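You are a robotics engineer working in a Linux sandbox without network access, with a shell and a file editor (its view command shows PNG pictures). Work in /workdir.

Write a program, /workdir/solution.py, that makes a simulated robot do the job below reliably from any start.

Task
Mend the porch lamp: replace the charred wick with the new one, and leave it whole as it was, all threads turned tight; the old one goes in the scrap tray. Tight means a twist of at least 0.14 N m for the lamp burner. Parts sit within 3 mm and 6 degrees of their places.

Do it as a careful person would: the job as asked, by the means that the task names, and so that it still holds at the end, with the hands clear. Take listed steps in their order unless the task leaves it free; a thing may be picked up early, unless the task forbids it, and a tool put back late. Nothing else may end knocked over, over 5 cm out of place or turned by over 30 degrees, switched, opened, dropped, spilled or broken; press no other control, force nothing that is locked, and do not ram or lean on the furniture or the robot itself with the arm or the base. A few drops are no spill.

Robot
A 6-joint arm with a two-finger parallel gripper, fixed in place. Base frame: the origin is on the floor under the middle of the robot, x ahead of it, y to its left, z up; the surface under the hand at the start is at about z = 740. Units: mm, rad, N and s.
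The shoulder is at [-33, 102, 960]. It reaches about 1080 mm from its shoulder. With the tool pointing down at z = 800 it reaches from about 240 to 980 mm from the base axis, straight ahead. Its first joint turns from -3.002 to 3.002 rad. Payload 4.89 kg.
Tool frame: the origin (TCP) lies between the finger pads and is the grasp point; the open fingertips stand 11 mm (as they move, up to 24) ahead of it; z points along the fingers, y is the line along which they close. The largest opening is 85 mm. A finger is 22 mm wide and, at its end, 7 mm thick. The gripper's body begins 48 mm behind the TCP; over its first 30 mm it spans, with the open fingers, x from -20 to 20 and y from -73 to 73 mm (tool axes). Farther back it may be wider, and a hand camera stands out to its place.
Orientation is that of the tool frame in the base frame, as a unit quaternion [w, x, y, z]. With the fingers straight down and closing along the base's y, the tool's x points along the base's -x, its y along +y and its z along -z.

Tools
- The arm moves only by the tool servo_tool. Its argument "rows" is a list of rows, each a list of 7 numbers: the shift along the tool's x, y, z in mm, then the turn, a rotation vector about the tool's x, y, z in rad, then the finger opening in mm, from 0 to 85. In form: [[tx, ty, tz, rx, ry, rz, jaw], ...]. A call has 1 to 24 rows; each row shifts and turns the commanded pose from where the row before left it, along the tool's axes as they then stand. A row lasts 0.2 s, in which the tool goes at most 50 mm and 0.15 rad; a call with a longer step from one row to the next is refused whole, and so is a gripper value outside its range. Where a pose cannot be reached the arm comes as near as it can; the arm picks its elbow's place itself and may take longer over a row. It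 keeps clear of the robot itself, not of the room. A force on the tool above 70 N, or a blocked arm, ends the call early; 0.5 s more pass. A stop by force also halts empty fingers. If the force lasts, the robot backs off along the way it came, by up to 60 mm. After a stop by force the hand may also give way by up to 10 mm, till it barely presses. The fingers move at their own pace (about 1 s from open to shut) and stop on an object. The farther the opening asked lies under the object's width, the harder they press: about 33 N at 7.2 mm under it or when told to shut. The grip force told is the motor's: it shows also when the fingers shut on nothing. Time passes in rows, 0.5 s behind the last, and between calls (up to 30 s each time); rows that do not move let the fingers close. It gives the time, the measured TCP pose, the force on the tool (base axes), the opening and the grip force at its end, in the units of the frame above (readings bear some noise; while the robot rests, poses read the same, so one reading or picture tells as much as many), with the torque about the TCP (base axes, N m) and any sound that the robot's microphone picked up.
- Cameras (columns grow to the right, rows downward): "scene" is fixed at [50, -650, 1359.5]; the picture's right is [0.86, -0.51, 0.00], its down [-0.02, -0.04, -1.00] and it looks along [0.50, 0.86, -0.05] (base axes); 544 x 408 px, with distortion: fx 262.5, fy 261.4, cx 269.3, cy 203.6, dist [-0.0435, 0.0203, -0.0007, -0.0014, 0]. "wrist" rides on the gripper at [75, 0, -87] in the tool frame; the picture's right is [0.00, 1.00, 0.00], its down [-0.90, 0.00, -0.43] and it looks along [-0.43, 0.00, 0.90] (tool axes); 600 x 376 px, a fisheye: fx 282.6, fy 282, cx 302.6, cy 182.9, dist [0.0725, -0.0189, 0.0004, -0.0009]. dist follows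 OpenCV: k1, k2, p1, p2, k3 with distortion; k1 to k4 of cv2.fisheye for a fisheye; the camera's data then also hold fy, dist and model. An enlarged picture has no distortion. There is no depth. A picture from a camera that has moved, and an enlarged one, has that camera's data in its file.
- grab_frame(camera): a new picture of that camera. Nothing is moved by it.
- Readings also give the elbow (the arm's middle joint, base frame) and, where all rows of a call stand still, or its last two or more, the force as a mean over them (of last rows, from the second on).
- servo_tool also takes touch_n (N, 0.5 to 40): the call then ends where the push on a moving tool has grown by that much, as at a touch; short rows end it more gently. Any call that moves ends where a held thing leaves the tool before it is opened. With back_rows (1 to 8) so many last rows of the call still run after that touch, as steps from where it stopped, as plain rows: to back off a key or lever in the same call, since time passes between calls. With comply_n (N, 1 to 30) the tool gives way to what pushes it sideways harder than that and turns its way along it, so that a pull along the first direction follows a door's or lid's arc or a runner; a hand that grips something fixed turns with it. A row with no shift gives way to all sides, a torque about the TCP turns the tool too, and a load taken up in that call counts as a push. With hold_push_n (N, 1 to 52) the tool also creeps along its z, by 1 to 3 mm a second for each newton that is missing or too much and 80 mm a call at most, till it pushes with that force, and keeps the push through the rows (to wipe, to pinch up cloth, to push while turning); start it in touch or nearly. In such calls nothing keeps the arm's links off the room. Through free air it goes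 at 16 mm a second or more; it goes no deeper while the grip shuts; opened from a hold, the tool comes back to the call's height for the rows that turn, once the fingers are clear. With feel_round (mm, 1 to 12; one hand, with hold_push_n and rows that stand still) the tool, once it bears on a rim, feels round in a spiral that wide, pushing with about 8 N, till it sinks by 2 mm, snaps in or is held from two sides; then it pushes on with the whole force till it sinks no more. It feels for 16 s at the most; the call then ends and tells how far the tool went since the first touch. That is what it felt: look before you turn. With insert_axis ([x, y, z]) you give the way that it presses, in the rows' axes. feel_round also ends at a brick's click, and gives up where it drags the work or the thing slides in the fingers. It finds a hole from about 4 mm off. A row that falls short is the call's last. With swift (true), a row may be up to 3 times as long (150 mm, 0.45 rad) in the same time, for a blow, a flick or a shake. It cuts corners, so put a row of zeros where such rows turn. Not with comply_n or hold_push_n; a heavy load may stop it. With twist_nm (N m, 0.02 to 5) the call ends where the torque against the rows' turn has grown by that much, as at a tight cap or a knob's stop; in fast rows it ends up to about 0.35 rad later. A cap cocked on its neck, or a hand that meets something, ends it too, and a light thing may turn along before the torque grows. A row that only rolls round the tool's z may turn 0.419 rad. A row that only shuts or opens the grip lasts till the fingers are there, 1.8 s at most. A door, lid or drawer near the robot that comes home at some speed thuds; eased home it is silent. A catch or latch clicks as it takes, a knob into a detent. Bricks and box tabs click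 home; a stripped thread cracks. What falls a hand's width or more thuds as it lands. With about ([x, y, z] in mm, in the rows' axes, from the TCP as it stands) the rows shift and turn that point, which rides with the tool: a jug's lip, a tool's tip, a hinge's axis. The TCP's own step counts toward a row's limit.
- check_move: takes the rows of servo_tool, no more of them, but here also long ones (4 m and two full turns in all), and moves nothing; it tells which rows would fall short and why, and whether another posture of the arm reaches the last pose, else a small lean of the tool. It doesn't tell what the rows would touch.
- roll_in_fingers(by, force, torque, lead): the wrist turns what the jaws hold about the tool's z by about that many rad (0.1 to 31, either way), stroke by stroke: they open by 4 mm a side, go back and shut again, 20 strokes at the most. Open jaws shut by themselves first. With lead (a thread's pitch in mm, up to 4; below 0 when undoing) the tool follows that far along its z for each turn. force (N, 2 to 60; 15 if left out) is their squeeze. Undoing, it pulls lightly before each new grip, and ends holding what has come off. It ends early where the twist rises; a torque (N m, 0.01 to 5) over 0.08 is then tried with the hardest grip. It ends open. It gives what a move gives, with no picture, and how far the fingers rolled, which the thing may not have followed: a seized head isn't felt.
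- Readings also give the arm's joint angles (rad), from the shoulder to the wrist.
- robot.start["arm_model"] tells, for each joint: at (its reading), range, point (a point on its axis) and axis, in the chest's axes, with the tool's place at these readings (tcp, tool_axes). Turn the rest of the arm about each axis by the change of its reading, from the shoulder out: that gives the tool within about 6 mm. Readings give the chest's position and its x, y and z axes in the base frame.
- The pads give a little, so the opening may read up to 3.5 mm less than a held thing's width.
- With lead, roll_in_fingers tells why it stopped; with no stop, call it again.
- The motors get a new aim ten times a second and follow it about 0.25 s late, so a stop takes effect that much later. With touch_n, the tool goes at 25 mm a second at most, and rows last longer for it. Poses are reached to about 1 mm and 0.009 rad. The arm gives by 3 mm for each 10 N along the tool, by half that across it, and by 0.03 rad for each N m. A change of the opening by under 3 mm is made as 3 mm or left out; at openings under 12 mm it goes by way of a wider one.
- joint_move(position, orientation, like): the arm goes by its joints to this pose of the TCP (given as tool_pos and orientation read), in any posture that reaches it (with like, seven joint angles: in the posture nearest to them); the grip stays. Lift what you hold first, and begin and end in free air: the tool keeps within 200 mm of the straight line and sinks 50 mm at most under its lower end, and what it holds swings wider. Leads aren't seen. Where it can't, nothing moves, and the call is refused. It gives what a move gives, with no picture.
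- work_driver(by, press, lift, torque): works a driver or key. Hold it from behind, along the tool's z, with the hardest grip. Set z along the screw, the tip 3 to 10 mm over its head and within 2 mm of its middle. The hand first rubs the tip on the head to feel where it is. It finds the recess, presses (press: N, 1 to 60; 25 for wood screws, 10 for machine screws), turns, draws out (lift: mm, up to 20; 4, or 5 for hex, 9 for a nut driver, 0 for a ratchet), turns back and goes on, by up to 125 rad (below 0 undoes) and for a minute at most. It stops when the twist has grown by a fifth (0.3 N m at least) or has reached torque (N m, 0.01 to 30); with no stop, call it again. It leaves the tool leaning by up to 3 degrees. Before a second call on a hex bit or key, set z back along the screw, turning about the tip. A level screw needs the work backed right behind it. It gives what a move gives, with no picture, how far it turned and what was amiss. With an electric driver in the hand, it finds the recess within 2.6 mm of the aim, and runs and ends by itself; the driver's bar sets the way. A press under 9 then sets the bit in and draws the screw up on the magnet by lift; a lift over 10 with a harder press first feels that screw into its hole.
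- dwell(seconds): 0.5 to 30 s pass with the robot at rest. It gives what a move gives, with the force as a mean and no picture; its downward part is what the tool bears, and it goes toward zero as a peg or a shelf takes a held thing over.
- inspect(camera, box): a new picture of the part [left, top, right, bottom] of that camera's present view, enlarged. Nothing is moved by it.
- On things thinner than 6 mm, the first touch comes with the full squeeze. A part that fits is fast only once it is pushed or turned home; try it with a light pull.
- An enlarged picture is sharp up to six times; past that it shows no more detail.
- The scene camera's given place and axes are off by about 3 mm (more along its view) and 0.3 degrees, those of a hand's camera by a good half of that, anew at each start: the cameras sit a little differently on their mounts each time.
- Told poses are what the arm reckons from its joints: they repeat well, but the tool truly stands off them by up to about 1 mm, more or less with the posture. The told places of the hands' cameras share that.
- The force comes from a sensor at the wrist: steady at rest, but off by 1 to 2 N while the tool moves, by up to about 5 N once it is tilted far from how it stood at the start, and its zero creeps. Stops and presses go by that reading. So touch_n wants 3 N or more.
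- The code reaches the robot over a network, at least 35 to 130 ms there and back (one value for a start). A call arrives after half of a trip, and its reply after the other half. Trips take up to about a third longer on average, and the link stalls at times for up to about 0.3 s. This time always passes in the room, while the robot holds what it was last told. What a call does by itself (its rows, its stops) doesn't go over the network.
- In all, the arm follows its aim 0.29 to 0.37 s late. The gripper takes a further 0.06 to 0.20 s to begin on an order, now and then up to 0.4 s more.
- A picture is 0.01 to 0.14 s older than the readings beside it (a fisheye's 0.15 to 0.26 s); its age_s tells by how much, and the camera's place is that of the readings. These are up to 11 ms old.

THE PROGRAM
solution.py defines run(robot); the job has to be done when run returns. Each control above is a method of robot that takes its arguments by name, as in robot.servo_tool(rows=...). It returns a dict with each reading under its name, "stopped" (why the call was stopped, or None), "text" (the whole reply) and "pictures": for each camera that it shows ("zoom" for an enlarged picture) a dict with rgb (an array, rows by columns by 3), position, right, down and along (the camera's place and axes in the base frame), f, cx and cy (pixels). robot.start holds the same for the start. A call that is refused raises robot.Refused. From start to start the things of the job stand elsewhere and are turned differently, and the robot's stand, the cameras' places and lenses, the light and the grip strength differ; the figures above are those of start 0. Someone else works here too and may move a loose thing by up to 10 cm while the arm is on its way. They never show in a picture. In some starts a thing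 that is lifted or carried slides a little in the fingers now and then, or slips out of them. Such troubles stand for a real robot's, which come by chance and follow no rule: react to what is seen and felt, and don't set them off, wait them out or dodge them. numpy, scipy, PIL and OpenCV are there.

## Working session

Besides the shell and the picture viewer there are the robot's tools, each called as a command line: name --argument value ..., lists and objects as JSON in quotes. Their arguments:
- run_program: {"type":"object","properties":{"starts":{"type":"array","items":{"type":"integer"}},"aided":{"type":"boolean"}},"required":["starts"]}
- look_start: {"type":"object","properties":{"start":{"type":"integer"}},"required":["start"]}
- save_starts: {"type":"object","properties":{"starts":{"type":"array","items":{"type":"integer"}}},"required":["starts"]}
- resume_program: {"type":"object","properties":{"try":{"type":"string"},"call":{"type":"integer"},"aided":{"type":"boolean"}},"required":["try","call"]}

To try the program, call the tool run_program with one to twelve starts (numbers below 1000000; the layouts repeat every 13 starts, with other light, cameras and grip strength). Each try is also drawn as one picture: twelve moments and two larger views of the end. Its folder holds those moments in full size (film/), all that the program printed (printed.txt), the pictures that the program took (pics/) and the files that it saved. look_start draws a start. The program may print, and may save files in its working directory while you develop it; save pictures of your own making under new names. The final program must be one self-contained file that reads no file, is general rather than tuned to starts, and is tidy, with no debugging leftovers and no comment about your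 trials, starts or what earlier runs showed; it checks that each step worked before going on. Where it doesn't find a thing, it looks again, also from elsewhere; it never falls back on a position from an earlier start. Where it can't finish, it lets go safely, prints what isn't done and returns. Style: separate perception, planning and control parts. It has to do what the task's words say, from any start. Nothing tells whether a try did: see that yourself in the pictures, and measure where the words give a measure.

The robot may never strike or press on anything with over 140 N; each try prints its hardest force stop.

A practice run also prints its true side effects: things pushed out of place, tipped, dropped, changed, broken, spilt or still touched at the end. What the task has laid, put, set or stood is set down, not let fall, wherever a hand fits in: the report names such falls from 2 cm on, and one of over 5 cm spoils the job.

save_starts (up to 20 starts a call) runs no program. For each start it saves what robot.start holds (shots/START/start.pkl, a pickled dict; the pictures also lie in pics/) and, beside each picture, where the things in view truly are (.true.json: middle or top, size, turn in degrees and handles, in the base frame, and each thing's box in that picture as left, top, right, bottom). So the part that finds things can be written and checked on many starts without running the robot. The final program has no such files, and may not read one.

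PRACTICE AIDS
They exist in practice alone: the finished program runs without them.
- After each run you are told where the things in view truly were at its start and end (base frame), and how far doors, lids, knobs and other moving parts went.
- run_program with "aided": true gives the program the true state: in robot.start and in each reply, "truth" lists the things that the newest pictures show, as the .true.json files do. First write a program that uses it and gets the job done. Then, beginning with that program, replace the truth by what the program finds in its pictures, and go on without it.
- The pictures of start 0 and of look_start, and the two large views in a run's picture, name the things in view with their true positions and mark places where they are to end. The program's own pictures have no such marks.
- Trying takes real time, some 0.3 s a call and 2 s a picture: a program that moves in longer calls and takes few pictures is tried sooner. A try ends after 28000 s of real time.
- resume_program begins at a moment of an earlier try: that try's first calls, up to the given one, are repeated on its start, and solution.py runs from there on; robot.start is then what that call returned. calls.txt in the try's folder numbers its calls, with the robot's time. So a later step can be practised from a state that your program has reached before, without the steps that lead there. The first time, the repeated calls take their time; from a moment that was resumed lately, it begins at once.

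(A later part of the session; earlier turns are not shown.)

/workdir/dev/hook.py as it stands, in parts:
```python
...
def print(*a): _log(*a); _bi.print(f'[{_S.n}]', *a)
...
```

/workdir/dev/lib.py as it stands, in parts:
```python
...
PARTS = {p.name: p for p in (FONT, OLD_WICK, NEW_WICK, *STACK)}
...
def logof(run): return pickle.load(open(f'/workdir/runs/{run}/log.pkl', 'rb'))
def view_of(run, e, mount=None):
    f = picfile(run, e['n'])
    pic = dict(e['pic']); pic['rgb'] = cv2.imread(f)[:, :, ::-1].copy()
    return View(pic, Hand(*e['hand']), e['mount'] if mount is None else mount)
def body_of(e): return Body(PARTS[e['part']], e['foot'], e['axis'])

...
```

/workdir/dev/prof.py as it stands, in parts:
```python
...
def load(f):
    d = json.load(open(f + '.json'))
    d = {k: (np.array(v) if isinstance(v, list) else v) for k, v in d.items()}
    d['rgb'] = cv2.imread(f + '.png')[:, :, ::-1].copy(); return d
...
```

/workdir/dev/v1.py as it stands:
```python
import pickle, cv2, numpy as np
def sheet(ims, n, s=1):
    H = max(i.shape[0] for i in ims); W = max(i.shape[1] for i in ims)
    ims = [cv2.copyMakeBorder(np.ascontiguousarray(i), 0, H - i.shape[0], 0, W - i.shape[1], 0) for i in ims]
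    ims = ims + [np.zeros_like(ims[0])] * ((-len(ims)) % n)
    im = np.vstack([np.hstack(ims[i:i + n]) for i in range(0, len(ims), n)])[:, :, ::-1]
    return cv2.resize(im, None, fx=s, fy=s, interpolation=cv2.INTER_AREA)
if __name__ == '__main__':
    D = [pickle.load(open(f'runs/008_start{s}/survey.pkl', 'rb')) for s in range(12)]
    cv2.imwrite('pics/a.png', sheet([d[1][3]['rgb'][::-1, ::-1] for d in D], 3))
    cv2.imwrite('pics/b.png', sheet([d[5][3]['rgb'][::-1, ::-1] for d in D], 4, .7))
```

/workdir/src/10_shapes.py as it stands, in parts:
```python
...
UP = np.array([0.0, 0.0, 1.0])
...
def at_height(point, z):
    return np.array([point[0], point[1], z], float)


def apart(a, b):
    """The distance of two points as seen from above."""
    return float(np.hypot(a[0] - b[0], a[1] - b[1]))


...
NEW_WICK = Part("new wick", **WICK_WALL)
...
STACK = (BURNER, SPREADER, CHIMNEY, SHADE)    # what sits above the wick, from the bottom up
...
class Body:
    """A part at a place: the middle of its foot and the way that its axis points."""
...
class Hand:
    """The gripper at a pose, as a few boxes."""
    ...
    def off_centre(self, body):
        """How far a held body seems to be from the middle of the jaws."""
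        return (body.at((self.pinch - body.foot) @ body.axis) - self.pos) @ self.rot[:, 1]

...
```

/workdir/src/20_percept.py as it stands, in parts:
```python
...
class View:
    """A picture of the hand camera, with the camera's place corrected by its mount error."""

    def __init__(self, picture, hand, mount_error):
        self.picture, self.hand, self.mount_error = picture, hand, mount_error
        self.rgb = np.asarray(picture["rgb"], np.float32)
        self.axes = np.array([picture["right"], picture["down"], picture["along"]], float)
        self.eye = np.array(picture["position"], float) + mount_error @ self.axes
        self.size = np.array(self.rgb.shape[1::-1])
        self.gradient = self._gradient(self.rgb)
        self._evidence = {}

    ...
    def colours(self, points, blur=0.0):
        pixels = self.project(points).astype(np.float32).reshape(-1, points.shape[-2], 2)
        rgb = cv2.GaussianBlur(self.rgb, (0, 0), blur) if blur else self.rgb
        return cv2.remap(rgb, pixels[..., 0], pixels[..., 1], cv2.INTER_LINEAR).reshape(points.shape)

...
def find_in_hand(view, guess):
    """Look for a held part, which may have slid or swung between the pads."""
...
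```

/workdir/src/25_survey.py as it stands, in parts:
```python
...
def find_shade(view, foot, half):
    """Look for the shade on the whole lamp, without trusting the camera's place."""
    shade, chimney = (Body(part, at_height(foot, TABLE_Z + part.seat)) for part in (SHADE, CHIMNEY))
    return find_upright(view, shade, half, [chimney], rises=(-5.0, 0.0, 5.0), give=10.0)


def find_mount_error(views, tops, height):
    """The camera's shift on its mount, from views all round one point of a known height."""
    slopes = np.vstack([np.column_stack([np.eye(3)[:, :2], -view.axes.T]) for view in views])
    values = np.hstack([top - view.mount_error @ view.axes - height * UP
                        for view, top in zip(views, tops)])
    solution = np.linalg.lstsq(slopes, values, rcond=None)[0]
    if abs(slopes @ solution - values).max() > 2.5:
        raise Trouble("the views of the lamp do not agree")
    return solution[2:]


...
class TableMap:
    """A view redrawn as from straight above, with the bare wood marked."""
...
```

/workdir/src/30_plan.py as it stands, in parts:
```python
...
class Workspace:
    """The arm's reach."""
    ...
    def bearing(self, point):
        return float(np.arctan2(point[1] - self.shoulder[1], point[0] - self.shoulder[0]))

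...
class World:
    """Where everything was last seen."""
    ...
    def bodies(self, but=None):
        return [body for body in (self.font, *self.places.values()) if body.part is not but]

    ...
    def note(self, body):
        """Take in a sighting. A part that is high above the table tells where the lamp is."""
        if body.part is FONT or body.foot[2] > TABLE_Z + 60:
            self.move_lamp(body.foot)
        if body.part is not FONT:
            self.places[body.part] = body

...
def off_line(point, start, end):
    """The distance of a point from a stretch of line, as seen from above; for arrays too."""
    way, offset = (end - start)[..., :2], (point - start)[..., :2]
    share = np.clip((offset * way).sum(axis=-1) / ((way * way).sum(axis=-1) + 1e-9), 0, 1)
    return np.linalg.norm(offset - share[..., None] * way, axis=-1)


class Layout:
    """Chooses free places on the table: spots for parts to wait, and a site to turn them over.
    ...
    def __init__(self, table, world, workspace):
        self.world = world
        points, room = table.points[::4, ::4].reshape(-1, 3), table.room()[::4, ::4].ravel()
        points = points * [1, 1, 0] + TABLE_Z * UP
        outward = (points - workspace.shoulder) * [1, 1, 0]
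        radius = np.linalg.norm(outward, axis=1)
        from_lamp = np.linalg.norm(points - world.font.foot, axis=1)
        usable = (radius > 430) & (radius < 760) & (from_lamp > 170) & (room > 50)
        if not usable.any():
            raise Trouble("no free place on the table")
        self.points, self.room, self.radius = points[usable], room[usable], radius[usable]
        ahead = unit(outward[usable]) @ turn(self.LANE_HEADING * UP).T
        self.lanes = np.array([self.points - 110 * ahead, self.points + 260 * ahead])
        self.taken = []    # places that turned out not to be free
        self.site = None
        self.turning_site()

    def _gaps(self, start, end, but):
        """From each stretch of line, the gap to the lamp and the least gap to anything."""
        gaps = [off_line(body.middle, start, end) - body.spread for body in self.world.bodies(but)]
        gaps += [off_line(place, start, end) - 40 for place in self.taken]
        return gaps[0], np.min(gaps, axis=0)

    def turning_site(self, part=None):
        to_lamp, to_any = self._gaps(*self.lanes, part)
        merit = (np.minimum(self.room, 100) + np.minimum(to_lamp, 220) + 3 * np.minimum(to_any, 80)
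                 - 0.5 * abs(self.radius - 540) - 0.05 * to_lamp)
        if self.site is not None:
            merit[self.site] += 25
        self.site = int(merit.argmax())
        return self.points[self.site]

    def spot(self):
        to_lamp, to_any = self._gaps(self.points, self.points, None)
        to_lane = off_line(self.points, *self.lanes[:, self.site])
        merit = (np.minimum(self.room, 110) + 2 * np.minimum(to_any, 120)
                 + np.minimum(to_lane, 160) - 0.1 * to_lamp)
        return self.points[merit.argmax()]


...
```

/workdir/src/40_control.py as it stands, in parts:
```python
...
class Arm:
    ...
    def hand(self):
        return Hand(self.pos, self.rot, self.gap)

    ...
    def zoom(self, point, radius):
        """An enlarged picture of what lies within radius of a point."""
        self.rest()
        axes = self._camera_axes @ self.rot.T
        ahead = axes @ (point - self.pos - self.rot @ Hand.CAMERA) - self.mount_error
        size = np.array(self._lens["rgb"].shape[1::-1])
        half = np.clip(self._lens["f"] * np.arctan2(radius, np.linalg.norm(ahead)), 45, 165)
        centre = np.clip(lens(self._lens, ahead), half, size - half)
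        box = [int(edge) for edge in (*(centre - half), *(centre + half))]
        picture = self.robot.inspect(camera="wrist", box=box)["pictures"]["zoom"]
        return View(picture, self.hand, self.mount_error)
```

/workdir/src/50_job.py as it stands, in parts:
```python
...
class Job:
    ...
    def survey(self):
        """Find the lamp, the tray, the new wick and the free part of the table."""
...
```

```bash
cd /workdir; cat src/50_job.py; cat dev/lib.py dev/t8.py dev/ov2.py; ls runs
```

```text
# ======================================================================================
# The job
# ======================================================================================

STROKE = np.radians(300)    # a whole number of the burner's flats
TIGHT = 0.24                # N m at the wrist, of which the thread's friction takes a little


class Job:
    def __init__(self, robot):
        self.arm = Arm(robot)
        self.workspace = self.arm.workspace
        self.setbacks = (Trouble, robot.Refused)
        self.world = None
        self.layout = None

    # ---- getting about ----

    def safe_height(self, start, end, rot):
        ceiling = self.world.ceiling(start, end, 85) if self.world else TABLE_Z + 270
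        return ceiling + 10 + self.arm.hang(rot)

    def travel(self, pos, rot, jaw=None):
        """Up, across over everything on the way, and down."""
        arm = self.arm
        height = max(self.safe_height(arm.pos, pos, turned) for turned in (arm.aim_rot, rot))
        arm.rise(height)
        if jaw is not None:
            arm.jaw = jaw
        above = self.workspace.clamp(at_height(pos, max(height, pos[2])), rot)
        arm.move(above, rot)
        if np.linalg.norm(above - pos) > 0.5:
            arm.move(pos, rot, step=20)

    def go_above(self, pos, turned=0.0, jaw=None):
        """Bring the hand, pointing down, as near to a place as it reaches."""
        lean = 0.0 if turned else self.workspace.lean_for(pos)
        rot = tool_down(self.workspace.bearing(pos) + turned, lean)
        self.travel(self.workspace.clamp(pos, rot), rot, jaw)

    def hover(self, body, turned=0.0):
        """Bring the open hand above a body, to look at it."""
        height = max(self.world.ceiling(body.middle, body.middle, 85), body.highest)
        self.go_above(at_height(body.middle, height + 36), turned, jaw=85.0)

    def overviews(self, toward):
        """Wide views of the table from one place after another."""
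        bearing = self.workspace.bearing(toward)
        for aside, radius, lean in ((0, 495, 0.3), (0.4, 495, 0.3), (0, 560, 0.0), (-0.4, 495, 0.3)):
            self.travel(self.workspace.polar(bearing + aside, radius, TABLE_Z + 455),
                        tool_down(bearing + aside, lean))
            yield self.arm.look()

    # ---- finding things ----

    def survey(self):
        """Find the lamp, the tray, the new wick and the free part of the table."""
        self.world = None
        self.world = world = World(self.find_lamp())
        self.calibrate()
        lamp = world.font.foot
        table = TableMap(next(self.overviews(lamp)), lamp, 650)
        world.tray = self.search_tray()
        wick = next(self.search_table(NEW_WICK, lamp), None)
        if wick is None:
            raise Trouble("the new wick was not found")
        world.note(wick)
        self.layout = Layout(table, world, self.workspace)
        return True

    def find_lamp(self):
        for view in self.overviews(self.arm.pos):
            for lead in filter(self.workspace.covers, shade_leads(view)):
                sighting = find_shade(self.arm.zoom(lead + SHADE.seat * UP, 120), lead, 45)
                if sighting.score > SURE:
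                    return at_height(sighting.body.foot, TABLE_Z)
        raise Trouble("the lamp was not found")

    def calibrate(self):
        """Look at the shade from three sides, to learn how the camera sits on the hand."""
        world, views, tops = self.world, [], []
        for turned in (0.0, 1.9, -1.9):
            shade = world.places[SHADE]
            self.hover(shade, turned)
            views.append(self.arm.zoom(shade.middle, 85 if turned else 100))
            sighting = find_shade(views[-1], shade.foot, 18 if turned else 36)
            if sighting.score < SURE:
                raise Trouble("the lamp is not where it was")
            tops.append(sighting.body.top)
            if not turned:
                world.move_lamp(sighting.body.foot)
        self.arm.mount_error = find_mount_error(views, tops, shade.top[2])

    def search_tray(self):
        lamp = self.world.font.foot
        for view in self.overviews(lamp):
            for tray in TableMap(view, lamp, 650).tray_leads():
                if self.workspace.covers(tray.centre):
                    return tray
        raise Trouble("the scrap tray was not found")

    def sight_tray(self):
        """Look from close by where the tray is now."""
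        arm, centre = self.arm, self.world.tray.centre
        self.go_above(centre + 220 * UP)
        leads = TableMap(arm.look(), centre, 220, [arm.held] if arm.load else []).tray_leads()
        self.world.tray = leads[0] if leads else self.search_tray()

    def search_table(self, part, near):
        """What might be this part, in one wide view after another."""
        world, lamp = self.world, self.world.font.foot
        for view in self.overviews(lamp):
            leads = TableMap(view, lamp, 650, world.bodies(part)).part_leads(part)
            leads = sorted(filter(self.workspace.covers, leads), key=lambda lead: apart(lead, near))
            sightings = []
            for lead in (*leads[:5], world.tray.centre):
                sightings.append(self.recognise(Body(part, lead), 36))
                if sightings[-1].score > 0.75:
                    break
            for sighting in sorted(sightings, key=lambda sighting: -sighting.score)[:2]:
                if sighting.score > LIKELY:
                    yield sighting.body

    def recognise(self, guess, half):
        """Look, from where the hand is, for a part within half of where it is guessed to be."""
        part, world = guess.part, self.world
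        view = self.arm.zoom(guess.middle, max(part.radius, 0.35 * part.height) + half + 5)
        blockers = [body for body in world.bodies(part) if apart(body.middle, guess.middle) < 200]
        if self.arm.load:
            blockers.append(self.arm.held)
        if part is FONT:
            return find_upright(view, guess, half, blockers)
        if world.on_lamp(guess):
            rises = np.arange(0, 11, 2.0) if part is BURNER and half < 40 else (0.0,)
            return find_upright(view, world.seated(part), half, blockers, rises)
        sighting = find_loose(view, part, guess.middle, half, blockers)
        return replace(sighting, support=0.0) if world.is_another(sighting.body) else sighting

    def guesses(self, last):
        """Where a part may be: where it was, near there, or anywhere on the table."""
        yield last
        sighting = self.recognise(last, 126)
        if sighting.score > LIKELY:
            yield sighting.body
        yield from self.search_table(last.part, last.middle)

    def locate(self, part):
        """Go and look from close by where a part is now."""
        last = self.world.places[part]
        for guess in self.guesses(last):
            self.world.note(guess)
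            self.hover(guess)
            sighting = self.recognise(guess, 18)
            if sighting.score > SURE:
                self.world.note(sighting.body)
                return sighting.body
            self.world.note(last)
        raise Trouble(f"the {part.name} was not found")

    def check_load(self):
        """Look how the held part sits between the pads; tells whether that was seen."""
        held = self.arm.held
        view = self.arm.zoom(held.middle, max(held.part.radius, 0.35 * held.part.height) + 22)
        sighting = find_in_hand(view, held)
        if sighting.score > SURE:
            self.arm.hold(sighting.body)
        return sighting.score > SURE

    # ---- taking and setting down ----

    def reach_round(self, body, hand):
        """Come down with the open fingers on both sides of a part."""
        above = at_height(hand.pos, self.safe_height(hand.pos, hand.pos, hand.rot) + 2)
        self.travel(self.workspace.clamp(above, hand.rot), hand.rot, hand.gap)
        if self.arm.feel(hand.pos, 4.0, 6.0) and self.arm.pos[2] > hand.pos[2] + 3:
            raise Trouble(f"something is in the way of the {body.part.name}")

    def lift(self):
        """Raise the held part clear of what it stood on; put it back if it sticks or slides."""
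        arm, part = self.arm, self.arm.load.part
        self.world.places.pop(part, None)
        floor, bite = arm.held.lowest, arm.hand.bite(arm.held)
        ceiling = self.world.ceiling(arm.pos, arm.pos, 0)
        for _ in range(3):
            clear = at_height(arm.pos, ceiling + 10 + arm.hang())
            if clear[2] > arm.pos[2] + 1 and arm.feel(clear, 4.0, 9.0):
                break
            self.check_load()
            if arm.hand.bite(arm.held) < 0.4 * bite:
                break
            if arm.held.lowest > ceiling + 5:
                return
        self.lower(floor)
        raise Trouble(f"the {part.name} could not be lifted")

    def pick(self, body, *bound_for):
        """Take a part, with as much lean as it needs to be lifted here and lowered there."""
        height = max(self.world.ceiling(body.middle, body.middle, 0), body.highest) + 15
        lean = max(self.workspace.lean_for(place + body.part.grip * UP)
                   for place in (at_height(body.middle, height), *bound_for))
        self.reach_round(body, plan_grasp(self.world, self.workspace, body, lean))
        self.arm.grip(body)
        self.lift()

    def let_go(self):
        arm = self.arm
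        body = self.world.places[arm.load.part] = arm.held
        arm.release()
        arm.rise(body.highest + 10 + arm.hang())

    def lower(self, floor):
        """Lower the held part straight down until it rests at that height, and let go."""
        arm = self.arm
        down = at_height(arm.aim_pos, floor + arm.hang())
        if arm.pos[2] > down[2] + 55:
            arm.move(down + 45 * UP, step=20)
        touched = arm.pos[2] > down[2] + 8 and arm.feel(down + 5 * UP, 3.0, 4.0)
        if not (touched or arm.feel(down - 12 * UP, 1.0, 3.5)) or arm.pos[2] > down[2] + 14:
            self.layout.taken.append(arm.held.middle)
            raise Trouble(f"the {arm.load.part.name} does not come to rest as it should")
        self.let_go()

    def set_down(self, spot, heading=None):
        """Carry the held part to a spot and set it down there."""
        arm = self.arm
        heading = self.workspace.bearing(spot) if heading is None else heading
        above = at_height(spot, self.world.ceiling(spot, spot, 85) + 20)
        self.travel(*resting_pose(arm.load, above, heading))
        if self.check_load():    # the jaws centre what they hold, so any offset is the camera's
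            arm.mount_error = arm.mount_error - [0.7 * arm.hand.off_centre(arm.held), 0.0, 0.0]
        arm.move(*resting_pose(arm.load, above, heading))
        self.lower(spot[2])

    def free_hand(self):
        """Be rid of what a failed try has left in the hand."""
        if self.arm.load and self.arm.load.part in self.world.places:    # not lifted yet
            self.arm.release()
        elif self.arm.load:
            self.set_down(self.layout.spot())

    def turn_over(self, body):
        """One move toward standing a part up: to the site, foot outward, then a quarter turn."""
        site = self.layout.turning_site(body.part)
        bearing = self.workspace.bearing(site)
        lane = bearing + Layout.LANE_HEADING
        skew = wrap(np.arctan2(-body.axis[1], -body.axis[0]) - lane) if body.lying else 0.0
        if apart(body.middle, site) < 40 and abs(skew) < 0.3:
            self.quarter_turn(body, lane + skew)
        else:
            self.pick(body)
            middle = np.mean(HEADING_RANGE)
            turned = middle + wrap(self.arm.angles[0] - skew - bearing - middle) if skew else 0.0
            self.set_down(site, bearing + np.clip(turned, *HEADING_RANGE))

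    def quarter_turn(self, body, heading):
        """Take a part with the fingers leaning out, and set it down with them leaning in."""
        arm = self.arm
        self.reach_round(body, grasp_at(body, heading, np.pi / 6))
        arm.grip(body)
        self.lift()
        arm.rise(TABLE_Z + body.part.height + 25)
        rot = tool_down(heading, -np.pi / 3)
        goal = UP if body.lying else -level(heading)
        arm.move(arm.pos, turn_between(rot @ arm.load.axis, goal) @ rot)
        self.lower(TABLE_Z)
        arm.move(arm.pos + 40 * UP, tool_down(heading))

    # ---- at the lamp ----

    def over_lamp(self, gap):
        lamp = self.world.font.foot
        return at_height(lamp, self.world.ceiling(lamp, lamp, 0) + gap)

    def sight_lamp(self):
        """With a part in hand, stop beside the lamp and look where its top is."""
        arm, world = self.arm, self.world
        for _ in range(3):
            above = self.over_lamp(14)
            radius, bearing = apart(above, self.workspace.shoulder), self.workspace.bearing(above)
            aside = (arm.load.part.radius + 50) / radius
            beside = self.workspace.polar(bearing - aside, radius, above[2])
            self.travel(*resting_pose(arm.load, beside, bearing))
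            for half in (12, 126):
                sighting = self.recognise(world.landmark(), half)
                if sighting.score > SURE:
                    world.move_lamp(sighting.body.foot)
                    if half < 20:
                        return
                    break
        raise Trouble("the lamp is not to be seen where it was")

    def insert(self):
        """Lower the held part onto the lamp's axis, down to its seat or its thread."""
        arm, part = self.arm, self.arm.load.part
        self.sight_lamp()
        entry, seat = self.over_lamp(9), self.world.seated(part).foot[2]
        for _ in range(2):
            self.check_load()
            arm.move(*resting_pose(arm.load, entry, self.workspace.bearing(entry)), step=20)
        bottom = arm.aim_pos[2] + seat - entry[2] - 8
        allowed = 4 * THREAD_PITCH + 1.5 if part is BURNER else 2.5
        for _ in range(3):
            if not arm.feel(at_height(arm.aim_pos, bottom), 2.0 if part is SHADE else 1.2, 5.0):
                break
            if -4 < arm.held.foot[2] - seat < allowed:
                return self.let_go()
            arm.feel_round(2.5)
        self.lift()
        raise Trouble(f"the {part.name} did not go down to its seat")

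    def grip_burner(self, burner, turned):
        """Close on the burner, square on its axis; tells the readings of the empty hand."""
        arm = self.arm
        hand = grasp_at(burner, self.workspace.bearing(burner.foot) + turned, 0.0)
        if np.linalg.norm(hand.pos - arm.pos) > 8:
            self.reach_round(burner, hand)
        else:
            arm.roll(arm.angles[0] - self.workspace.angles(hand.pos, hand.rot)[0], step=0.4)
        arm.move(hand.pos, hand.rot)
        free = arm.rest(), arm.twist
        arm.grip(burner)
        return free

    def end_stroke(self, burner):
        """Open on the burner, which has stayed on the lamp's axis."""
        burner = Body(BURNER, at_height(burner.foot, self.arm.held.foot[2]))
        self.world.places[BURNER] = burner
        self.arm.release()
        return burner

    def unscrew(self, burner):
        """Undo the burner stroke by stroke until a light pull lifts it."""
        arm = self.arm
        for _ in range(8):
            free_force, _ = self.grip_burner(burner, HEADING_RANGE[0] + 0.03)
            if arm.roll(-STROKE, THREAD_PITCH, twist_nm=1.0):
                raise Trouble("the burner does not turn")
            start = arm.aim_pos
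            if all((free_force - arm.strain(1.2 * UP))[2] < 3.5 for _ in range(4)):
                return self.lift()
            arm.strain(start - arm.aim_pos)
            burner = self.end_stroke(burner)
        raise Trouble("the burner does not come off its thread")

    def tighten(self, burner):
        """Run the burner down its thread and pull it tight; if it binds, take it off again."""
        arm = self.arm
        last_heading = self.workspace.bearing(burner.foot) + HEADING_RANGE[0]
        for _ in range(9):
            _, free_twist = self.grip_burner(burner, HEADING_RANGE[0] + 0.03 + STROKE)
            stopped = arm.roll(STROKE, step=0.22, hold_push_n=5.0, twist_nm=0.12)
            twist = 0.0
            while stopped and twist < TIGHT and arm.angles[0] > last_heading:
                arm.roll(0.05, THREAD_PITCH)
                twist = abs(arm.twist - free_twist)
            burner = self.end_stroke(burner)
            if twist >= TIGHT:
                if burner.foot[2] < self.world.seated(BURNER).foot[2] + 3:
                    return
                self.unscrew(burner)
                break
        raise Trouble("the burner did not run down its thread")

    # ---- the steps: each one looks, acts if need be, and tells whether it found the work done ----

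    def take_off(self, part):
        body = self.locate(part)
        if not self.world.on_lamp(body):
            return True
        if part is BURNER:
            self.unscrew(body)
        else:
            self.pick(body)
        self.set_down(self.layout.spot())
        return False

    def scrap(self, part):
        world = self.world
        body = self.locate(part)
        if not world.on_lamp(body):
            self.sight_tray()
            if world.in_tray(body):
                return True
            body = self.locate(part)
        self.pick(body, world.tray.centre + 50 * UP)
        self.sight_tray()
        self.set_down(world.tray.centre + TRAY_FLOOR * UP)
        return False

    def put_on(self, part):
        body = self.locate(part)
        if self.world.on_lamp(body):
            if part is BURNER:
                self.tighten(body)
            return True
        if body.upright:
            self.pick(body, self.over_lamp(20))
            self.insert()
        else:
            self.turn_over(body)
        return False

    def persist(self, step, *parts):
        """Repeat a step until a look shows it done; tells whether it came to that."""
        failures = 0
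        for _ in range(16):
            try:
                self.free_hand()
                if step(*parts):
                    return True
            except self.setbacks as setback:
                print(f"Setback: {setback}.")
                if isinstance(setback, Slipped):
                    self.world.note_slip(setback.body)
                failures += 1
                if failures == 6:
                    break
        return False

    def withdraw(self):
        """Empty the hand and take it clear of the table."""
        self.free_hand()
        bearing = self.workspace.bearing(self.arm.pos)
        self.go_above(self.workspace.polar(bearing, 520, TABLE_Z + 400))
        return True


def run(robot):
    job = Job(robot)
    steps = [("find the lamp, the new wick and the scrap tray", job.survey)]
    steps += [(f"take off the {part.name}", job.take_off, part) for part in STACK[::-1]]
    steps += [("put the charred wick in the scrap tray", job.scrap, OLD_WICK)]
    steps += [(f"fit the {part.name}", job.put_on, part) for part in (NEW_WICK, *STACK)]
    while steps and job.persist(*steps[0][1:]):
        steps.pop(0)
    job.persist(job.withdraw)
    if steps:
        print("Not done: " + "; ".join(step[0] for step in steps) + ".")
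    else:
        print("The lamp is mended.")
import sys, pickle, glob, json, time, re
sys.path.insert(0, '/workdir/dev')
from v1 import sheet
exec(''.join(open(f).read() for f in sorted(glob.glob('/workdir/src/*.py'))))
def overlay(view, bodies, blockers=(), text=''):
    im = np.clip(view.rgb, 0, 255).astype(np.uint8).copy()
    for b in bodies:
        P, T, _ = visible_outline(view, b, blockers, 1.0)
        if len(P) == 0: continue
        px, n = view.normals(P, T); off, ok = view.edges_near(px, n, 2.5)
        ok &= abs(off) < .7 + .12 * view.scale(b.middle)
        for u, k in zip(px, ok): cv2.circle(im, tuple(np.round(u * 16).astype(int).tolist()), 20, (0, 255, 0) if k else (255, 0, 0), -1, cv2.LINE_AA, 4)
    im = im[::-1, ::-1].copy()
    cv2.putText(im, text, (4, 18), 0, .55, (255, 0, 255), 2)
    return im
def loadpic(f):
    d = json.load(open(f + '.json'))
    d = {k: (np.array(v) if isinstance(v, list) else v) for k, v in d.items()}
    d['rgb'] = cv2.imread(f + '.png')[:, :, ::-1].copy(); return d
def hand_of(pic, gap):
    A = np.array([pic['right'], pic['down'], pic['along']]); M = np.array([[0, 1, 0], [-.903, 0, -.4296], [-.4296, 0, .903]])
    R = A.T @ M
    return Hand(pic['position'] - R @ Hand.CAMERA, R, gap)
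def desc(s): return f'{s.body.part.name} foot {s.body.foot.round(2)} axis {s.body.axis.round(3)} sup {s.support:.2f} view {s.in_view:.2f}'
PARTS = {p.name: p for p in (FONT, OLD_WICK, NEW_WICK, *STACK)}
PARTS.update({'burner': BURNER, 'font': FONT})
def logof(run): return pickle.load(open(f'/workdir/runs/{run}/log.pkl', 'rb'))
def view_of(run, e, mount=None):
    f = picfile(run, e['n'])
    pic = dict(e['pic']); pic['rgb'] = cv2.imread(f)[:, :, ::-1].copy()
    return View(pic, Hand(*e['hand']), e['mount'] if mount is None else mount)
def body_of(e): return Body(PARTS[e['part']], e['foot'], e['axis'])

def picfile(run, n):
    calls = [int(l.split()[0]) for l in open(f'/workdir/runs/{run}/log.txt') if re.match(r' +\d+ (inspect|grab_frame)', l)]
    files = sorted((f for f in glob.glob(f'/workdir/runs/{run}/pics/*.png') if '/000_' not in f), key=lambda f: int(f.split('/')[-1].split('_')[0]))
    return files[len(files) - len(calls) + calls.index(n)]
exec(open('/workdir/dev/lib.py').read())
np.set_printoptions(precision=2, suppress=True, linewidth=200)
for run in sys.argv[1:]:
    seen = set()
    for e in logof(run):
        if e['n'] in seen: continue
        seen.add(e['n']); h = Hand(*e['hand']); p = e['pic']
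        A = np.array([p['right'], p['down'], p['along']]) @ h.rot
        M = np.array([[0, 1, 0], [-.903, 0, -.4296], [-.4296, 0, .903]])
        head = Rotation.from_matrix(h.rot @ DOWN).as_euler('ZYX')[0]
        if len(seen) % 3 == 0 or e['n'] in (142, 146): print(e['n'], f'{head:.2f}', h.pos.round(0), (p['position'] - h.pos) @ h.rot - Hand.CAMERA, 'rot mrad', Rotation.from_matrix(M.T @ A).as_rotvec() * 1e3, e['mount'])
# usage: ov2.py ncols run:n ...
exec(open('/workdir/dev/lib.py').read())
ims = []
for a in sys.argv[2:]:
    run, n = a.split(':'); n = int(n); L = logof(run)
    e = max([e for e in L if e['n'] == n], key=lambda e: e['sup'])
    ims.append(overlay(view_of(run, e), [body_of(e)], text=f"{a} {e['fn']} {e['sup']:.2f}"))
cv2.imwrite('/workdir/pics/a.png', sheet(ims, int(sys.argv[1])))
002_start0
003_start0
004_start0
005_start0
006_start0
007_start0
008_start0
008_start1
008_start10
008_start11
008_start2
008_start3
008_start4
008_start5
008_start6
008_start7
008_start8
008_start9
009_start1
010_start0
010_start1
010_start2
011_start3
011_start4
011_start5
011_start6
011_start7
012_start2
013_start2
014_start2
014_start3
```

```bash
cd /workdir; cat > dev/t9.py <<'E'
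exec(open('/workdir/dev/lib.py').read())
np.set_printoptions(precision=2, suppress=True, linewidth=200)
for run in sys.argv[1:]:
    seen = set(); A=[]; b=[]; Ar=[]; br=[]
    for e in logof(run):
        if e['n'] in seen: continue
        seen.add(e['n']); h = Hand(*e['hand']); p = e['pic']
        d = p['position'] - h.pos - h.rot @ Hand.CAMERA
        A.append(np.hstack([np.eye(3), h.rot])); b.append(d)
        if e['fn']=='look' or p.get('model')=='fisheye':
            Ax = np.array([p['right'], p['down'], p['along']]) @ h.rot
            M = np.array([[0, 1, 0], [-.903, 0, -.4296], [-.4296, 0, .903]])
            br.append(Rotation.from_matrix(M.T @ Ax).as_rotvec() * 1e3)
    A=np.vstack(A); b=np.hstack(b)
    x=np.linalg.lstsq(A,b,rcond=None)[0]; r=(A@x-b).reshape(-1,3)
    print(run, len(seen), 'base', x[:3], 'tool', x[3:], 'res', r.std(0), abs(r).max(0)); print(np.array(br))
E
python3 dev/t9.py 014_start2 014_start3 011_start4 011_start5 011_start6 011_start7 010_start0 010_start1; cat start0/pics/000_wrist.json
```

```text
014_start2 63 base [ 1.6  -0.66  0.06] tool [ 0.07  0.11 -0.58] res [0.15 0.18 0.16] [0.34 0.36 0.34]
[[-2.15  0.64  0.38]
 [-1.52  2.15  1.58]
 [-1.51  2.15  1.61]
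 [-1.49  2.33  1.76]
 [-0.68  1.72  0.28]
 [-2.52  2.8  -0.16]]
014_start3 160 base [-0.09  1.24  0.38] tool [ 0.14  0.09 -0.21] res [0.13 0.17 0.17] [0.45 0.44 0.43]
[[-0.26 -1.28  0.61]
 [ 0.45  0.63  0.74]
 [ 0.45  0.66  0.74]
 [ 0.45  0.63  0.74]
 [ 0.8   0.47  1.28]
 [ 1.56  1.43  0.41]
 [ 1.27  0.99  1.75]
 [ 0.63  1.02  0.4 ]
 [ 2.39  0.4   1.71]
 [ 1.12  1.56  0.24]
 [ 2.82  1.27  1.36]
 [ 2.08  1.34  1.57]
 [ 2.22  0.89 -0.92]
 [ 2.07  0.35  0.94]
 [ 0.16  0.05  1.84]
 [ 2.31  1.73  1.53]
 [ 1.28  1.17  1.02]
 [ 1.34  2.17  1.95]
 [ 0.58  1.36  1.01]
 [ 0.88  0.02  1.79]
 [ 2.04 -0.38 -1.05]
 [ 0.99 -0.36  1.37]
 [ 1.11 -0.22  0.97]
 [-0.13  0.8   0.91]
 [ 1.91  0.78  0.16]
 [ 0.12  0.94 -0.18]
 [ 1.72  1.5   1.22]
 [ 1.92  0.74  2.6 ]]
011_start4 46 base [-0.68  1.49  0.51] tool [ 0.07 -0.02 -0.12] res [0.16 0.16 0.16] [0.38 0.49 0.51]
[]
011_start5 43 base [ 1.08 -0.44  1.04] tool [ 0.16 -0.1   0.52] res [0.17 0.19 0.17] [0.39 0.41 0.41]
[]
011_start6 43 base [-1.14 -0.88 -0.09] tool [ 0.03  0.06 -0.69] res [0.19 0.18 0.17] [0.44 0.37 0.37]
[]
011_start7 44 base [1.05 1.24 0.39] tool [ 0.08 -0.11 -0.31] res [0.16 0.15 0.16] [0.36 0.4  0.37]
[]
010_start0 46 base [ 0.61 -0.8   0.2 ] tool [ 0.24 -0.05 -0.37] res [0.16 0.2  0.12] [0.35 0.53 0.31]
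[]
010_start1 43 base [ 0.95 -0.6   0.15] tool [-0.13  0.01 -0.4 ] res [0.18 0.17 0.15] [0.48 0.41 0.5 ]
[]
{"position": [268.9, 442.0, 1254.7], "right": [0.0007, 1.0, 0.0004], "down": [0.903, -0.0007, 0.4296], "along": [0.4296, 0.0001, -0.903], "f": 282.6, "cx": 302.6, "cy": 182.9, "fy": 282.0, "dist": [0.0725, -0.0189, 0.0004, -0.0009], "model": "fisheye", "age_s": 0.173}
```

```bash
cd /workdir; python3 - <<'E'
import re
s=open('src/20_percept.py').read()
s=s.replace('''    """A picture of the hand camera, with the camera's place corrected by its mount error."""
''','''    """A picture of the hand camera, whose place is reckoned from the hand and the mount error."""
''')
s=s.replace('''np.array(picture["position"], float) + mount_error @ self.axes''','''hand.pos + hand.rot @ (Hand.CAMERA + mount_error)''')
open('src/20_percept.py','w').write(s)
s=open('src/25_survey.py').read()
s=s.replace('''-view.axes.T]) for view in views])
    values = np.hstack([top - view.mount_error @ view.axes - height * UP''','''-view.hand.rot]) for view in views])
    values = np.hstack([top - view.hand.rot @ view.mount_error - height * UP''')
open('src/25_survey.py','w').write(s)
s=open('src/40_control.py').read()
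s=s.replace('''ahead = axes @ (point - self.pos - self.rot @ Hand.CAMERA) - self.mount_error''','''ahead = axes @ (point - self.pos - self.rot @ (Hand.CAMERA + self.mount_error))''')
open('src/40_control.py','w').write(s)
E
grep -h find_mount_error runs/01*/log.txt runs/01*/printed.txt
cat > dev/t10.py <<'E'
exec(open('/workdir/dev/lib.py').read())
np.set_printoptions(precision=2, suppress=True, linewidth=200)
for run in sys.argv[1:]:
    L=[e for e in logof(run) if e['fn']=='find_upright' and e['part']=='enamel shade']
    ns=sorted({e['n'] for e in L})[:4]
    V=[];T=[]
    for n in ns:
        e=[x for x in L if x['n']==n][-1]
        try: v=view_of(run,e,np.zeros(3))
        except Exception as ex: print(run,ex); break
        s=find_shade(v,e['foot'],12)
        tr=[x['centre'] for x in e['truth'] if x['name']=='enamel shade']
        print(run,n,v.hand.pos,s.body.middle,f'{s.support:.2f}',tr, (s.body.middle-tr[0])@v.hand.rot if tr else '')
        V.append(v);T.append(s.body.top)
    else: print('  mount',find_mount_error(V[1:],T[1:],740+151.5+48.2))
E
python3 dev/t10.py 014_start2 014_start3; ls runs/011_start4 runs/011_start4/pics | head -30
```

```text
  * find_mount_error [2.6  0.2  0.08]
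  * find_mount_error [1.6  1.42 2.17]
  * find_mount_error [-2.37  0.36  2.53]
  * find_mount_error [-1.83 -1.62 -1.63]
  * find_mount_error [ 2.06 -0.3  -0.06]
  * find_mount_error [ 1.83  0.55 -0.43]
  * find_mount_error [ 0.21 -1.44 -0.57]
  * find_mount_error [-2.31 -0.    3.42]
  * find_mount_error [-1.51 -0.35  5.55]
  * find_mount_error [2.6  0.2  0.08]
  * find_mount_error [1.6  1.42 2.17]
  * find_mount_error [-2.37  0.36  2.53]
  * find_mount_error [-1.83 -1.62 -1.63]
  * find_mount_error [ 2.06 -0.3  -0.06]
  * find_mount_error [ 1.83  0.55 -0.43]
  * find_mount_error [ 0.21 -1.44 -0.57]
014_start2 5 [  81.2  494.6 1195.2] [624.16 630.3  917.05] 0.90 [[627.0, 632.0, 916.0]] [ 1.42  2.77 -1.54]
014_start2 8 [ 625.5  629.1 1023. ] [624.84 632.13 918.14] 0.95 [[627.0, 632.0, 916.0]] [ 1.35  1.69 -2.14]
014_start2 11 [ 626.7  630.4 1022.7] [628.05 628.72 918.01] 0.95 [[627.0, 632.0, 916.0]] [ 2.25  2.61 -2.01]
014_start2 15 [ 626.8  630.7 1022.5] [628.83 633.66 918.19] 0.93 [[627.0, 632.0, 916.0]] [ 0.55  2.41 -2.2 ]
  mount [-1.29 -2.3   2.52]
014_start3 5 [ 545.4   95.8 1194.8] [658.33 507.84 920.14] 0.84 [[664.0, 507.0, 916.0]] [ 3.92  1.91 -5.56]
014_start3 8 [ 657.9  509.1 1022.5] [661.44 506.94 919.88] 0.94 [[664.0, 507.0, 916.0]] [ 1.99  1.62 -3.87]
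014_start3 11 [ 661.6  507.6 1022.8] [665.31 504.17 919.96] 0.94 [[664.0, 507.0, 916.0]] [ 2.58  1.76 -3.96]
014_start3 15 [ 661.3  507.4 1022.3] [664.84 509.36 919.88] 0.94 [[664.0, 507.0, 916.0]] [ 1.9   1.65 -3.87]
  mount [-2.13 -1.64  4.3 ]
runs/011_start4:
calls.txt
film
film.png
log.pkl
log.txt
pics
printed.txt
solution.py

runs/011_start4/pics:
000_scene.json
000_scene.png
000_wrist.json
000_wrist.png
003_wrist.json
003_wrist.png
005_zoom.json
005_zoom.png
009_zoom.json
009_zoom.png
012_zoom.json
012_zoom.png
016_zoom.json
016_zoom.png
021_zoom.json
021_zoom.png
025_wrist.json
025_wrist.png
028_wrist.json
```

```bash
cd /workdir; cat > dev/t11.py <<'E'
exec(open('/workdir/dev/lib.py').read())
np.set_printoptions(precision=2, suppress=True, linewidth=200)
for run in sys.argv[1:]:
    LL=logof(run)
    L=[e for e in LL if e['fn']=='find_upright' and e['part']=='enamel shade']
    V=[];T=[]
    for n in sorted({e['n'] for e in L})[1:4]:
        e=[x for x in L if x['n']==n][-1]
        v=view_of(run,e,np.zeros(3)); s=find_shade(v,e['foot'],12); V.append(v);T.append(s.body.top)
    m=find_mount_error(V,T,740+151.5+48.2); print(run,'mount',m)
    for e in LL:
        if e['fn']=='find_in_hand':
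            v=view_of(run,e,m); g=Body(PARTS[e['part']],*e['guess']); s=find_in_hand(v,g)
            print(e['n'],e['part'],'old %.2f'%e['sup'],'new %.2f'%s.support,'off old %.2f new %.2f'%(v.hand.off_centre(body_of(e)),v.hand.off_centre(s.body)),(s.body.foot-v.hand.pos)@v.hand.rot, s.body.axis@v.hand.rot)
E
python3 dev/t11.py 014_start2 014_start3
```

```text
014_start2 mount [-1.29 -2.3   2.52]
36 enamel shade old 0.89 new 0.89 off old -1.95 new -0.36 [ 3.57 -0.07 54.86] [-0.06 -0.01 -1.  ]
41 enamel shade old 0.92 new 0.92 off old -1.70 new -0.31 [ 3.68  0.01 54.89] [-0.06 -0.01 -1.  ]
60 glass chimney old 0.77 new 0.75 off old -0.61 new -0.21 [ 17.14   0.68 119.72] [-0.15 -0.01 -0.99]
64 glass chimney old 0.80 new 0.79 off old -0.28 new -0.24 [ 17.36   0.83 119.74] [-0.15 -0.01 -0.99]
81 flame spreader old 0.89 new 0.95 off old -0.50 new -0.23 [ 0.27 -0.28 50.81] [ 0.01  0.   -1.  ]
85 flame spreader old 0.94 new 0.96 off old 0.30 new -0.26 [ 0.45 -0.33 51.33] [ 0.01  0.   -1.  ]
142 burner old 0.56 new 0.96 off old 1.36 new -0.06 [-0.85  0.14 42.62] [-0.   -0.01 -1.  ]
146 burner old 0.95 new 0.95 off old -0.68 new -0.16 [-0.99  0.   42.6 ] [-0.   -0.01 -1.  ]
166 charred wick old 0.92 new 0.92 off old -0.33 new -0.25 [ 1.03 -0.19 42.14] [-0. -0. -1.]
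173 charred wick old 0.97 new 0.95 off old 0.04 new -0.27 [ 0.91 -0.23 42.3 ] [-0. -0. -1.]
195 new wick old 0.92 new 0.92 off old -0.15 new -0.04 [ 0.52  0.01 42.31] [-0. -0. -1.]
202 new wick old 0.93 new 0.94 off old -0.27 new -0.04 [ 0.63  0.03 42.41] [-0.01 -0.   -1.  ]
205 new wick old 0.94 new 0.94 off old 0.26 new -0.07 [ 0.54 -0.02 42.37] [-0.01 -0.   -1.  ]
223 burner old 0.97 new 0.97 off old -0.15 new -0.22 [-0.6  -0.21 42.22] [-0. -0. -1.]
229 burner old 0.94 new 0.95 off old -0.08 new -0.34 [-0.18 -0.35 42.57] [-0.  0. -1.]
232 burner old 0.95 new 0.95 off old 0.25 new -0.06 [-0.45 -0.05 42.38] [-0. -0. -1.]
284 flame spreader old 0.95 new 0.93 off old 0.31 new -0.09 [ 1.4  -0.01 51.85] [ 0.01 -0.   -1.  ]
290 flame spreader old 0.98 new 0.97 off old -0.11 new -0.14 [ 0.87 -0.02 51.98] [ 0.01 -0.   -1.  ]
293 flame spreader old 0.95 new 0.98 off old -0.42 new -0.30 [ 1.16 -0.19 52.13] [ 0.01 -0.   -1.  ]
313 glass chimney old 0.91 new 0.89 off old 0.08 new -0.24 [  2.53  -0.23 119.85] [-0.01 -0.   -1.  ]
320 glass chimney old 0.83 new 0.83 off old 0.23 new -0.04 [  2.73   0.02 119.94] [-0.01 -0.   -1.  ]
323 glass chimney old 0.85 new 0.84 off old -0.10 new -0.08 [  2.75  -0.06 119.89] [-0.01 -0.   -1.  ]
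342 enamel shade old 0.93 new 0.94 off old -0.28 new -0.17 [ 3.63 -0.19 53.92] [-0.05  0.   -1.  ]
353 enamel shade old 0.92 new 0.92 off old 0.08 new -0.11 [ 2.94 -0.1  53.91] [-0.05 -0.   -1.  ]
359 enamel shade old 0.91 new 0.91 off old -0.10 new -0.08 [ 2.69 -0.13 53.91] [-0.05  0.   -1.  ]
362 enamel shade old 0.90 new 0.90 off old -0.24 new -0.06 [ 2.67 -0.11 53.92] [-0.05  0.   -1.  ]
014_start3 mount [-2.13 -1.64  4.3 ]
36 enamel shade old 0.91 new 0.92 off old 0.56 new -0.48 [ 0.87 -0.24 52.12] [-0.   -0.01 -1.  ]
40 enamel shade old 0.92 new 0.92 off old 0.60 new -0.56 [ 0.91 -0.32 52.14] [-0.   -0.01 -1.  ]
```

```bash
cd /workdir; ls -t dev; ls shots; head -50 dev/t7.py; ls runs/008_start3/pics runs/008_start3
```

```text
t11.py
t10.py
t9.py
t8.py
t7.py
lib.py
hook.py
src_bak1
solution_prev.py
ov2.py
t6.py
t5.py
t4.py
ov.py
build.sh
t3.py
t2.py
t1.py
geo.py
core0.py
v1.py
prof.py
base.py
cat.py
0
1
10
11
12
2
3
4
5
6
7
8
9
exec(open('/workdir/dev/lib.py').read())
np.set_printoptions(precision=3, suppress=True)
run = '014_start2'; ims = []
for n in (142, 146):
    e = [e for e in logof(run) if e['n'] == n][0]; v = view_of(run, e); hand = v.hand
    b = Body(BURNER, hand.pos + hand.rot @ (-.773, -.523, 42.633), -hand.rot[:, 2])
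    ims.append(overlay(v, [b], text=str(n)))
    for sl in (1, .6, .4):
        s = fit(v, b, (2, 1, 0.3, 0.02, 0.02, 0.02), basis=hand.rot, slack=sl)
        print(n, sl, (s.body.foot - hand.pos) @ hand.rot, s.body.axis @ hand.rot, round(s.support, 2))
    print({k: x for k, x in e['pic'].items()})
cv2.imwrite('/workdir/pics/a.png', sheet(ims, 2))
runs/008_start3:
calls.txt
film
film.png
log.txt
pics
printed.txt
solution.py
survey.pkl

runs/008_start3/pics:
000_scene.json
000_scene.png
000_wrist.json
000_wrist.png
003_wrist.json
003_wrist.png
009_wrist.json
009_wrist.png
014_zoom.json
014_zoom.png
020_zoom.json
020_zoom.png
026_zoom.json
026_zoom.png
036_zoom.json
036_zoom.png
046_zoom.json
046_zoom.png
```

```bash
cd /workdir; cat dev/t6.py | head -60; cat dev/t5.py | head -40; python3 -c "
import json
print(json.dumps(json.load(open('shots/3/pics/000_scene.true.json')))[:2500])" ; ls shots/3 shots/3/pics
```

```text
exec(open('/workdir/dev/lib.py').read())
np.set_printoptions(precision=3,suppress=True,linewidth=200)
for s in range(12):
    D=pickle.load(open(f'runs/008_start{s}/survey.pkl','rb'))
    T={t['name']:t for d in D for t in d[4]}; F=at_height(T['lamp font']['centre'],740)
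    B=[Body(p,F+p.seat*UP) for p in (SHADE,CHIMNEY)]
    m=find_mount_error([View(d[3],Hand(d[1],d[2],85),np.zeros(6)) for d in D[2:5]],B)
    n,p,R,pic,_=D[5]; W=np.array(T['new wick']['centre']); r=find_loose(View(pic,Hand(p,R,85),m),NEW_WICK,W,18)
    print(s,m[:3],m[3:]*1000,desc(r),r.body.middle-W)
exec(open('/workdir/dev/lib.py').read())
np.set_printoptions(precision=3,suppress=True,linewidth=200)
run='009_start1'; L=logof(run)
cal=[dict(e,n=n) for e,n in zip(L[2:5],(11,14,18))]
views=[view_of(run,e,np.zeros(6)) for e in cal]
F=np.array([579,669,740.]); B=[Body(p,F+p.seat*UP) for p in (SHADE,CHIMNEY)]
_b=best_match
def best_match(*a,**k):
    s=_b(*a,**k); print(desc(s),s.body.top); return s
m=find_mount_error(views,B); print(m); best_match=_b
for e in L:
    v=view_of(run,e,m); h=v.hand; tr=[t for t in e['truth'] if t['name'].endswith(e['part'])]
    if e['fn']=='find_in_hand':
        g=body_of(e)
        if e['part']=='glass chimney' and e['n']>100: g=Body(CHIMNEY,h.pos+120.3*h.rot[:,2],-h.rot[:,2])
        t=time.time(); s=find_in_hand(v,g); print(e['n'],e['part'],round(s.support,2),'foot',(s.body.foot-h.pos)@h.rot,'top',(s.body.top-h.pos)@h.rot,s.body.middle-tr[0]['centre'],round(time.time()-t,1))
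    elif e['n']>30 and e['n']<362:
        s=find_upright(v,body_of(e),10); print(e['n'],'   ',desc(s),s.body.middle-tr[0]['centre'])
{"time_s": 0.0, "things": [{"name": "lamp font", "centre": [664.0, 507.0, 798.0], "size": [124.0, 124.0, 116.0], "yaw": 11.0, "tilt": 0, "foot_top_z": [740.0, 856.0], "box": [183, 153, 207, 175]}, {"name": "new wick", "centre": [386.0, 732.0, 761.0], "size": [21.0, 21.0, 42.0], "yaw": 93.0, "tilt": 0, "foot_top_z": [740.0, 782.0], "box": [119, 164, 126, 174]}, {"name": "glass chimney", "centre": [664.0, 507.0, 920.0], "size": [56.0, 53.0, 135.0], "yaw": 11.0, "tilt": 0, "foot_top_z": [852.0, 987.0], "box": [184, 122, 195, 148]}, {"name": "enamel shade", "centre": [664.0, 507.0, 916.0], "size": [124.0, 118.0, 48.0], "yaw": 11.0, "tilt": 0, "foot_top_z": [891.0, 940.0], "box": [177, 130, 204, 146]}, {"name": "lamp burner", "centre": [664.0, 507.0, 841.0], "size": [47.0, 49.0, 45.0], "yaw": 11.0, "tilt": 0, "foot_top_z": [818.0, 863.0], "box": [186, 146, 198, 157]}, {"name": "charred wick", "centre": [664.0, 507.0, 839.0], "size": [21.0, 21.0, 42.0], "yaw": 11.0, "tilt": 0, "foot_top_z": [818.0, 860.0]}, {"name": "scrap tray inside", "top": [734.0, 311.0, 744.0], "size": [116.0, 86.0], "yaw": -24.0}, {"name": "scrap tray", "centre": [734.0, 311.0, 752.0], "size": [130.0, 100.0, 25.0], "yaw": -24.0, "tilt": 0, "foot_top_z": [740.0, 765.0], "box": [213, 167, 244, 184]}]}
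shots/3:
pics
start.pkl

shots/3/pics:
000_scene.json
000_scene.png
000_scene.true.json
000_wrist.json
000_wrist.png
000_wrist.true.json
```

```bash
cd /workdir; python3 - <<'E'
s=open('src/30_plan.py').read()
old=s[s.index('        self.taken = []    # places'):s.index('    def turning_site')]
new='''        self.taken = []    # places that turned out not to be free
        self.board = world.places[NEW_WICK].middle    # a wooden board by the wick looks like table
        self.site = None
        self.turning_site()

    def _gaps(self, start, end, but):
        """From each stretch of line, the gap to the lamp and the least gap to anything."""
        gaps = [off_line(body.middle, start, end) - body.spread for body in self.world.bodies(but)]
        gaps += [off_line(place, start, end) - 40 for place in self.taken]
        return gaps[0], np.min(gaps, axis=0)

'''
s=s.replace(old,new)
s=s.replace('''                 - 0.5 * abs(self.radius - 540) - 0.05 * to_lamp)''','''                 - 0.5 * abs(self.radius - 540) - 0.05 * to_lamp + self.off_board)''')
s=s.replace('''                 + np.minimum(to_lane, 160) - 0.1 * to_lamp)''','''                 + np.minimum(to_lane, 160) - 0.1 * to_lamp + self.off_board)''')
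s=s.replace('''        self.board = world.places[NEW_WICK].middle    # a wooden board by the wick looks like table
''','''        wick = world.places[NEW_WICK].middle    # the board by the wick is hard to tell from the table
        self.off_board = np.minimum(np.linalg.norm(self.points - wick, axis=1), 250)
''')
open('src/30_plan.py','w').write(s)
E
cat > dev/t12.py <<'E'
exec(open('/workdir/dev/lib.py').read())
np.set_printoptions(precision=0,suppress=True,linewidth=200)
ims=[]
for s in range(12):
    D=pickle.load(open(f'runs/008_start{s}/survey.pkl','rb')); st=pickle.load(open(f'shots/{s}/start.pkl','rb'))
    T={t['name']:t for d in D for t in d[4]}; F=at_height(T['lamp font']['centre'],740)
    n,p,R,pic,_=D[1]; v=View(pic,Hand(p,R,85),np.zeros(3)); tm=TableMap(v,F,650); W=World(F); ws=Workspace(st)
    W.note(Body(NEW_WICK,at_height(T['new wick']['centre'],740)))
    L=Layout(tm,W,ws)
    im=np.clip(v.colours(tm.points),0,255).astype(np.uint8).copy(); im[~tm.seen]=0
    def px(q): return (int((q[1]-tm.points[0,0,1])/2.5),int((q[0]-tm.points[0,0,0])/2.5))
    cv2.line(im,px(L.lanes[0,L.site]),px(L.lanes[1,L.site]),(255,0,255),2); cv2.circle(im,px(L.points[L.site]),5,(255,0,255),-1)
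    out=[]
    for part in STACK[::-1]:
        q=L.spot(); W.places[part]=Body(part,q); cv2.circle(im,px(q),int(part.radius/2.5),(0,255,0),2); out.append((int(apart(q,ws.shoulder)),round(ws.bearing(q),2)))
    cv2.circle(im,px(W.places[NEW_WICK].foot),8,(255,0,0),1)
    print(s,out,int(L.radius[L.site]))
    ims.append(im[40:400,40:400][::-1,::-1].copy())
cv2.imwrite('pics/a.png',sheet(ims,4))
E
python3 dev/t12.py; cat dev/v1.py | head -20
```

```text
0 [(572, 1.22), (519, 0.84), (718, 1.39), (667, 1.58)] 550
1 [(691, 0.79), (573, 1.02), (594, 1.28), (698, 1.42)] 544
2 [(701, 0.7), (753, 0.46), (597, 0.45), (671, 0.27)] 577
3 [(638, 0.84), (567, 0.55), (549, 1.13), (757, 0.09)] 546
4 [(680, 0.61), (687, 0.34), (544, 0.41), (658, 0.88)] 540
5 [(574, 0.66), (624, 0.37), (753, 0.6), (727, 0.2)] 538
6 [(637, 0.73), (643, 1.04), (601, 1.28), (670, 1.46)] 548
7 [(620, 1.08), (593, 0.74), (672, 1.36), (758, 0.28)] 545
8 [(673, 0.59), (744, 0.35), (589, 0.32), (652, 1.34)] 542
9 [(687, 0.76), (630, 1.05), (687, 1.27), (753, 1.43)] 580
10 [(676, 0.68), (692, 0.41), (544, 0.47), (668, 0.96)] 540
11 [(591, 0.83), (578, 1.48), (747, 1.5), (669, 1.68)] 553
import pickle, cv2, numpy as np
def sheet(ims, n, s=1):
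    H = max(i.shape[0] for i in ims); W = max(i.shape[1] for i in ims)
    ims = [cv2.copyMakeBorder(np.ascontiguousarray(i), 0, H - i.shape[0], 0, W - i.shape[1], 0) for i in ims]
    ims = ims + [np.zeros_like(ims[0])] * ((-len(ims)) % n)
    im = np.vstack([np.hstack(ims[i:i + n]) for i in range(0, len(ims), n)])[:, :, ::-1]
    return cv2.resize(im, None, fx=s, fy=s, interpolation=cv2.INTER_AREA)
if __name__ == '__main__':
    D = [pickle.load(open(f'runs/008_start{s}/survey.pkl', 'rb')) for s in range(12)]
    cv2.imwrite('pics/a.png', sheet([d[1][3]['rgb'][::-1, ::-1] for d in D], 3))
    cv2.imwrite('pics/b.png', sheet([d[5][3]['rgb'][::-1, ::-1] for d in D], 4, .7))
```

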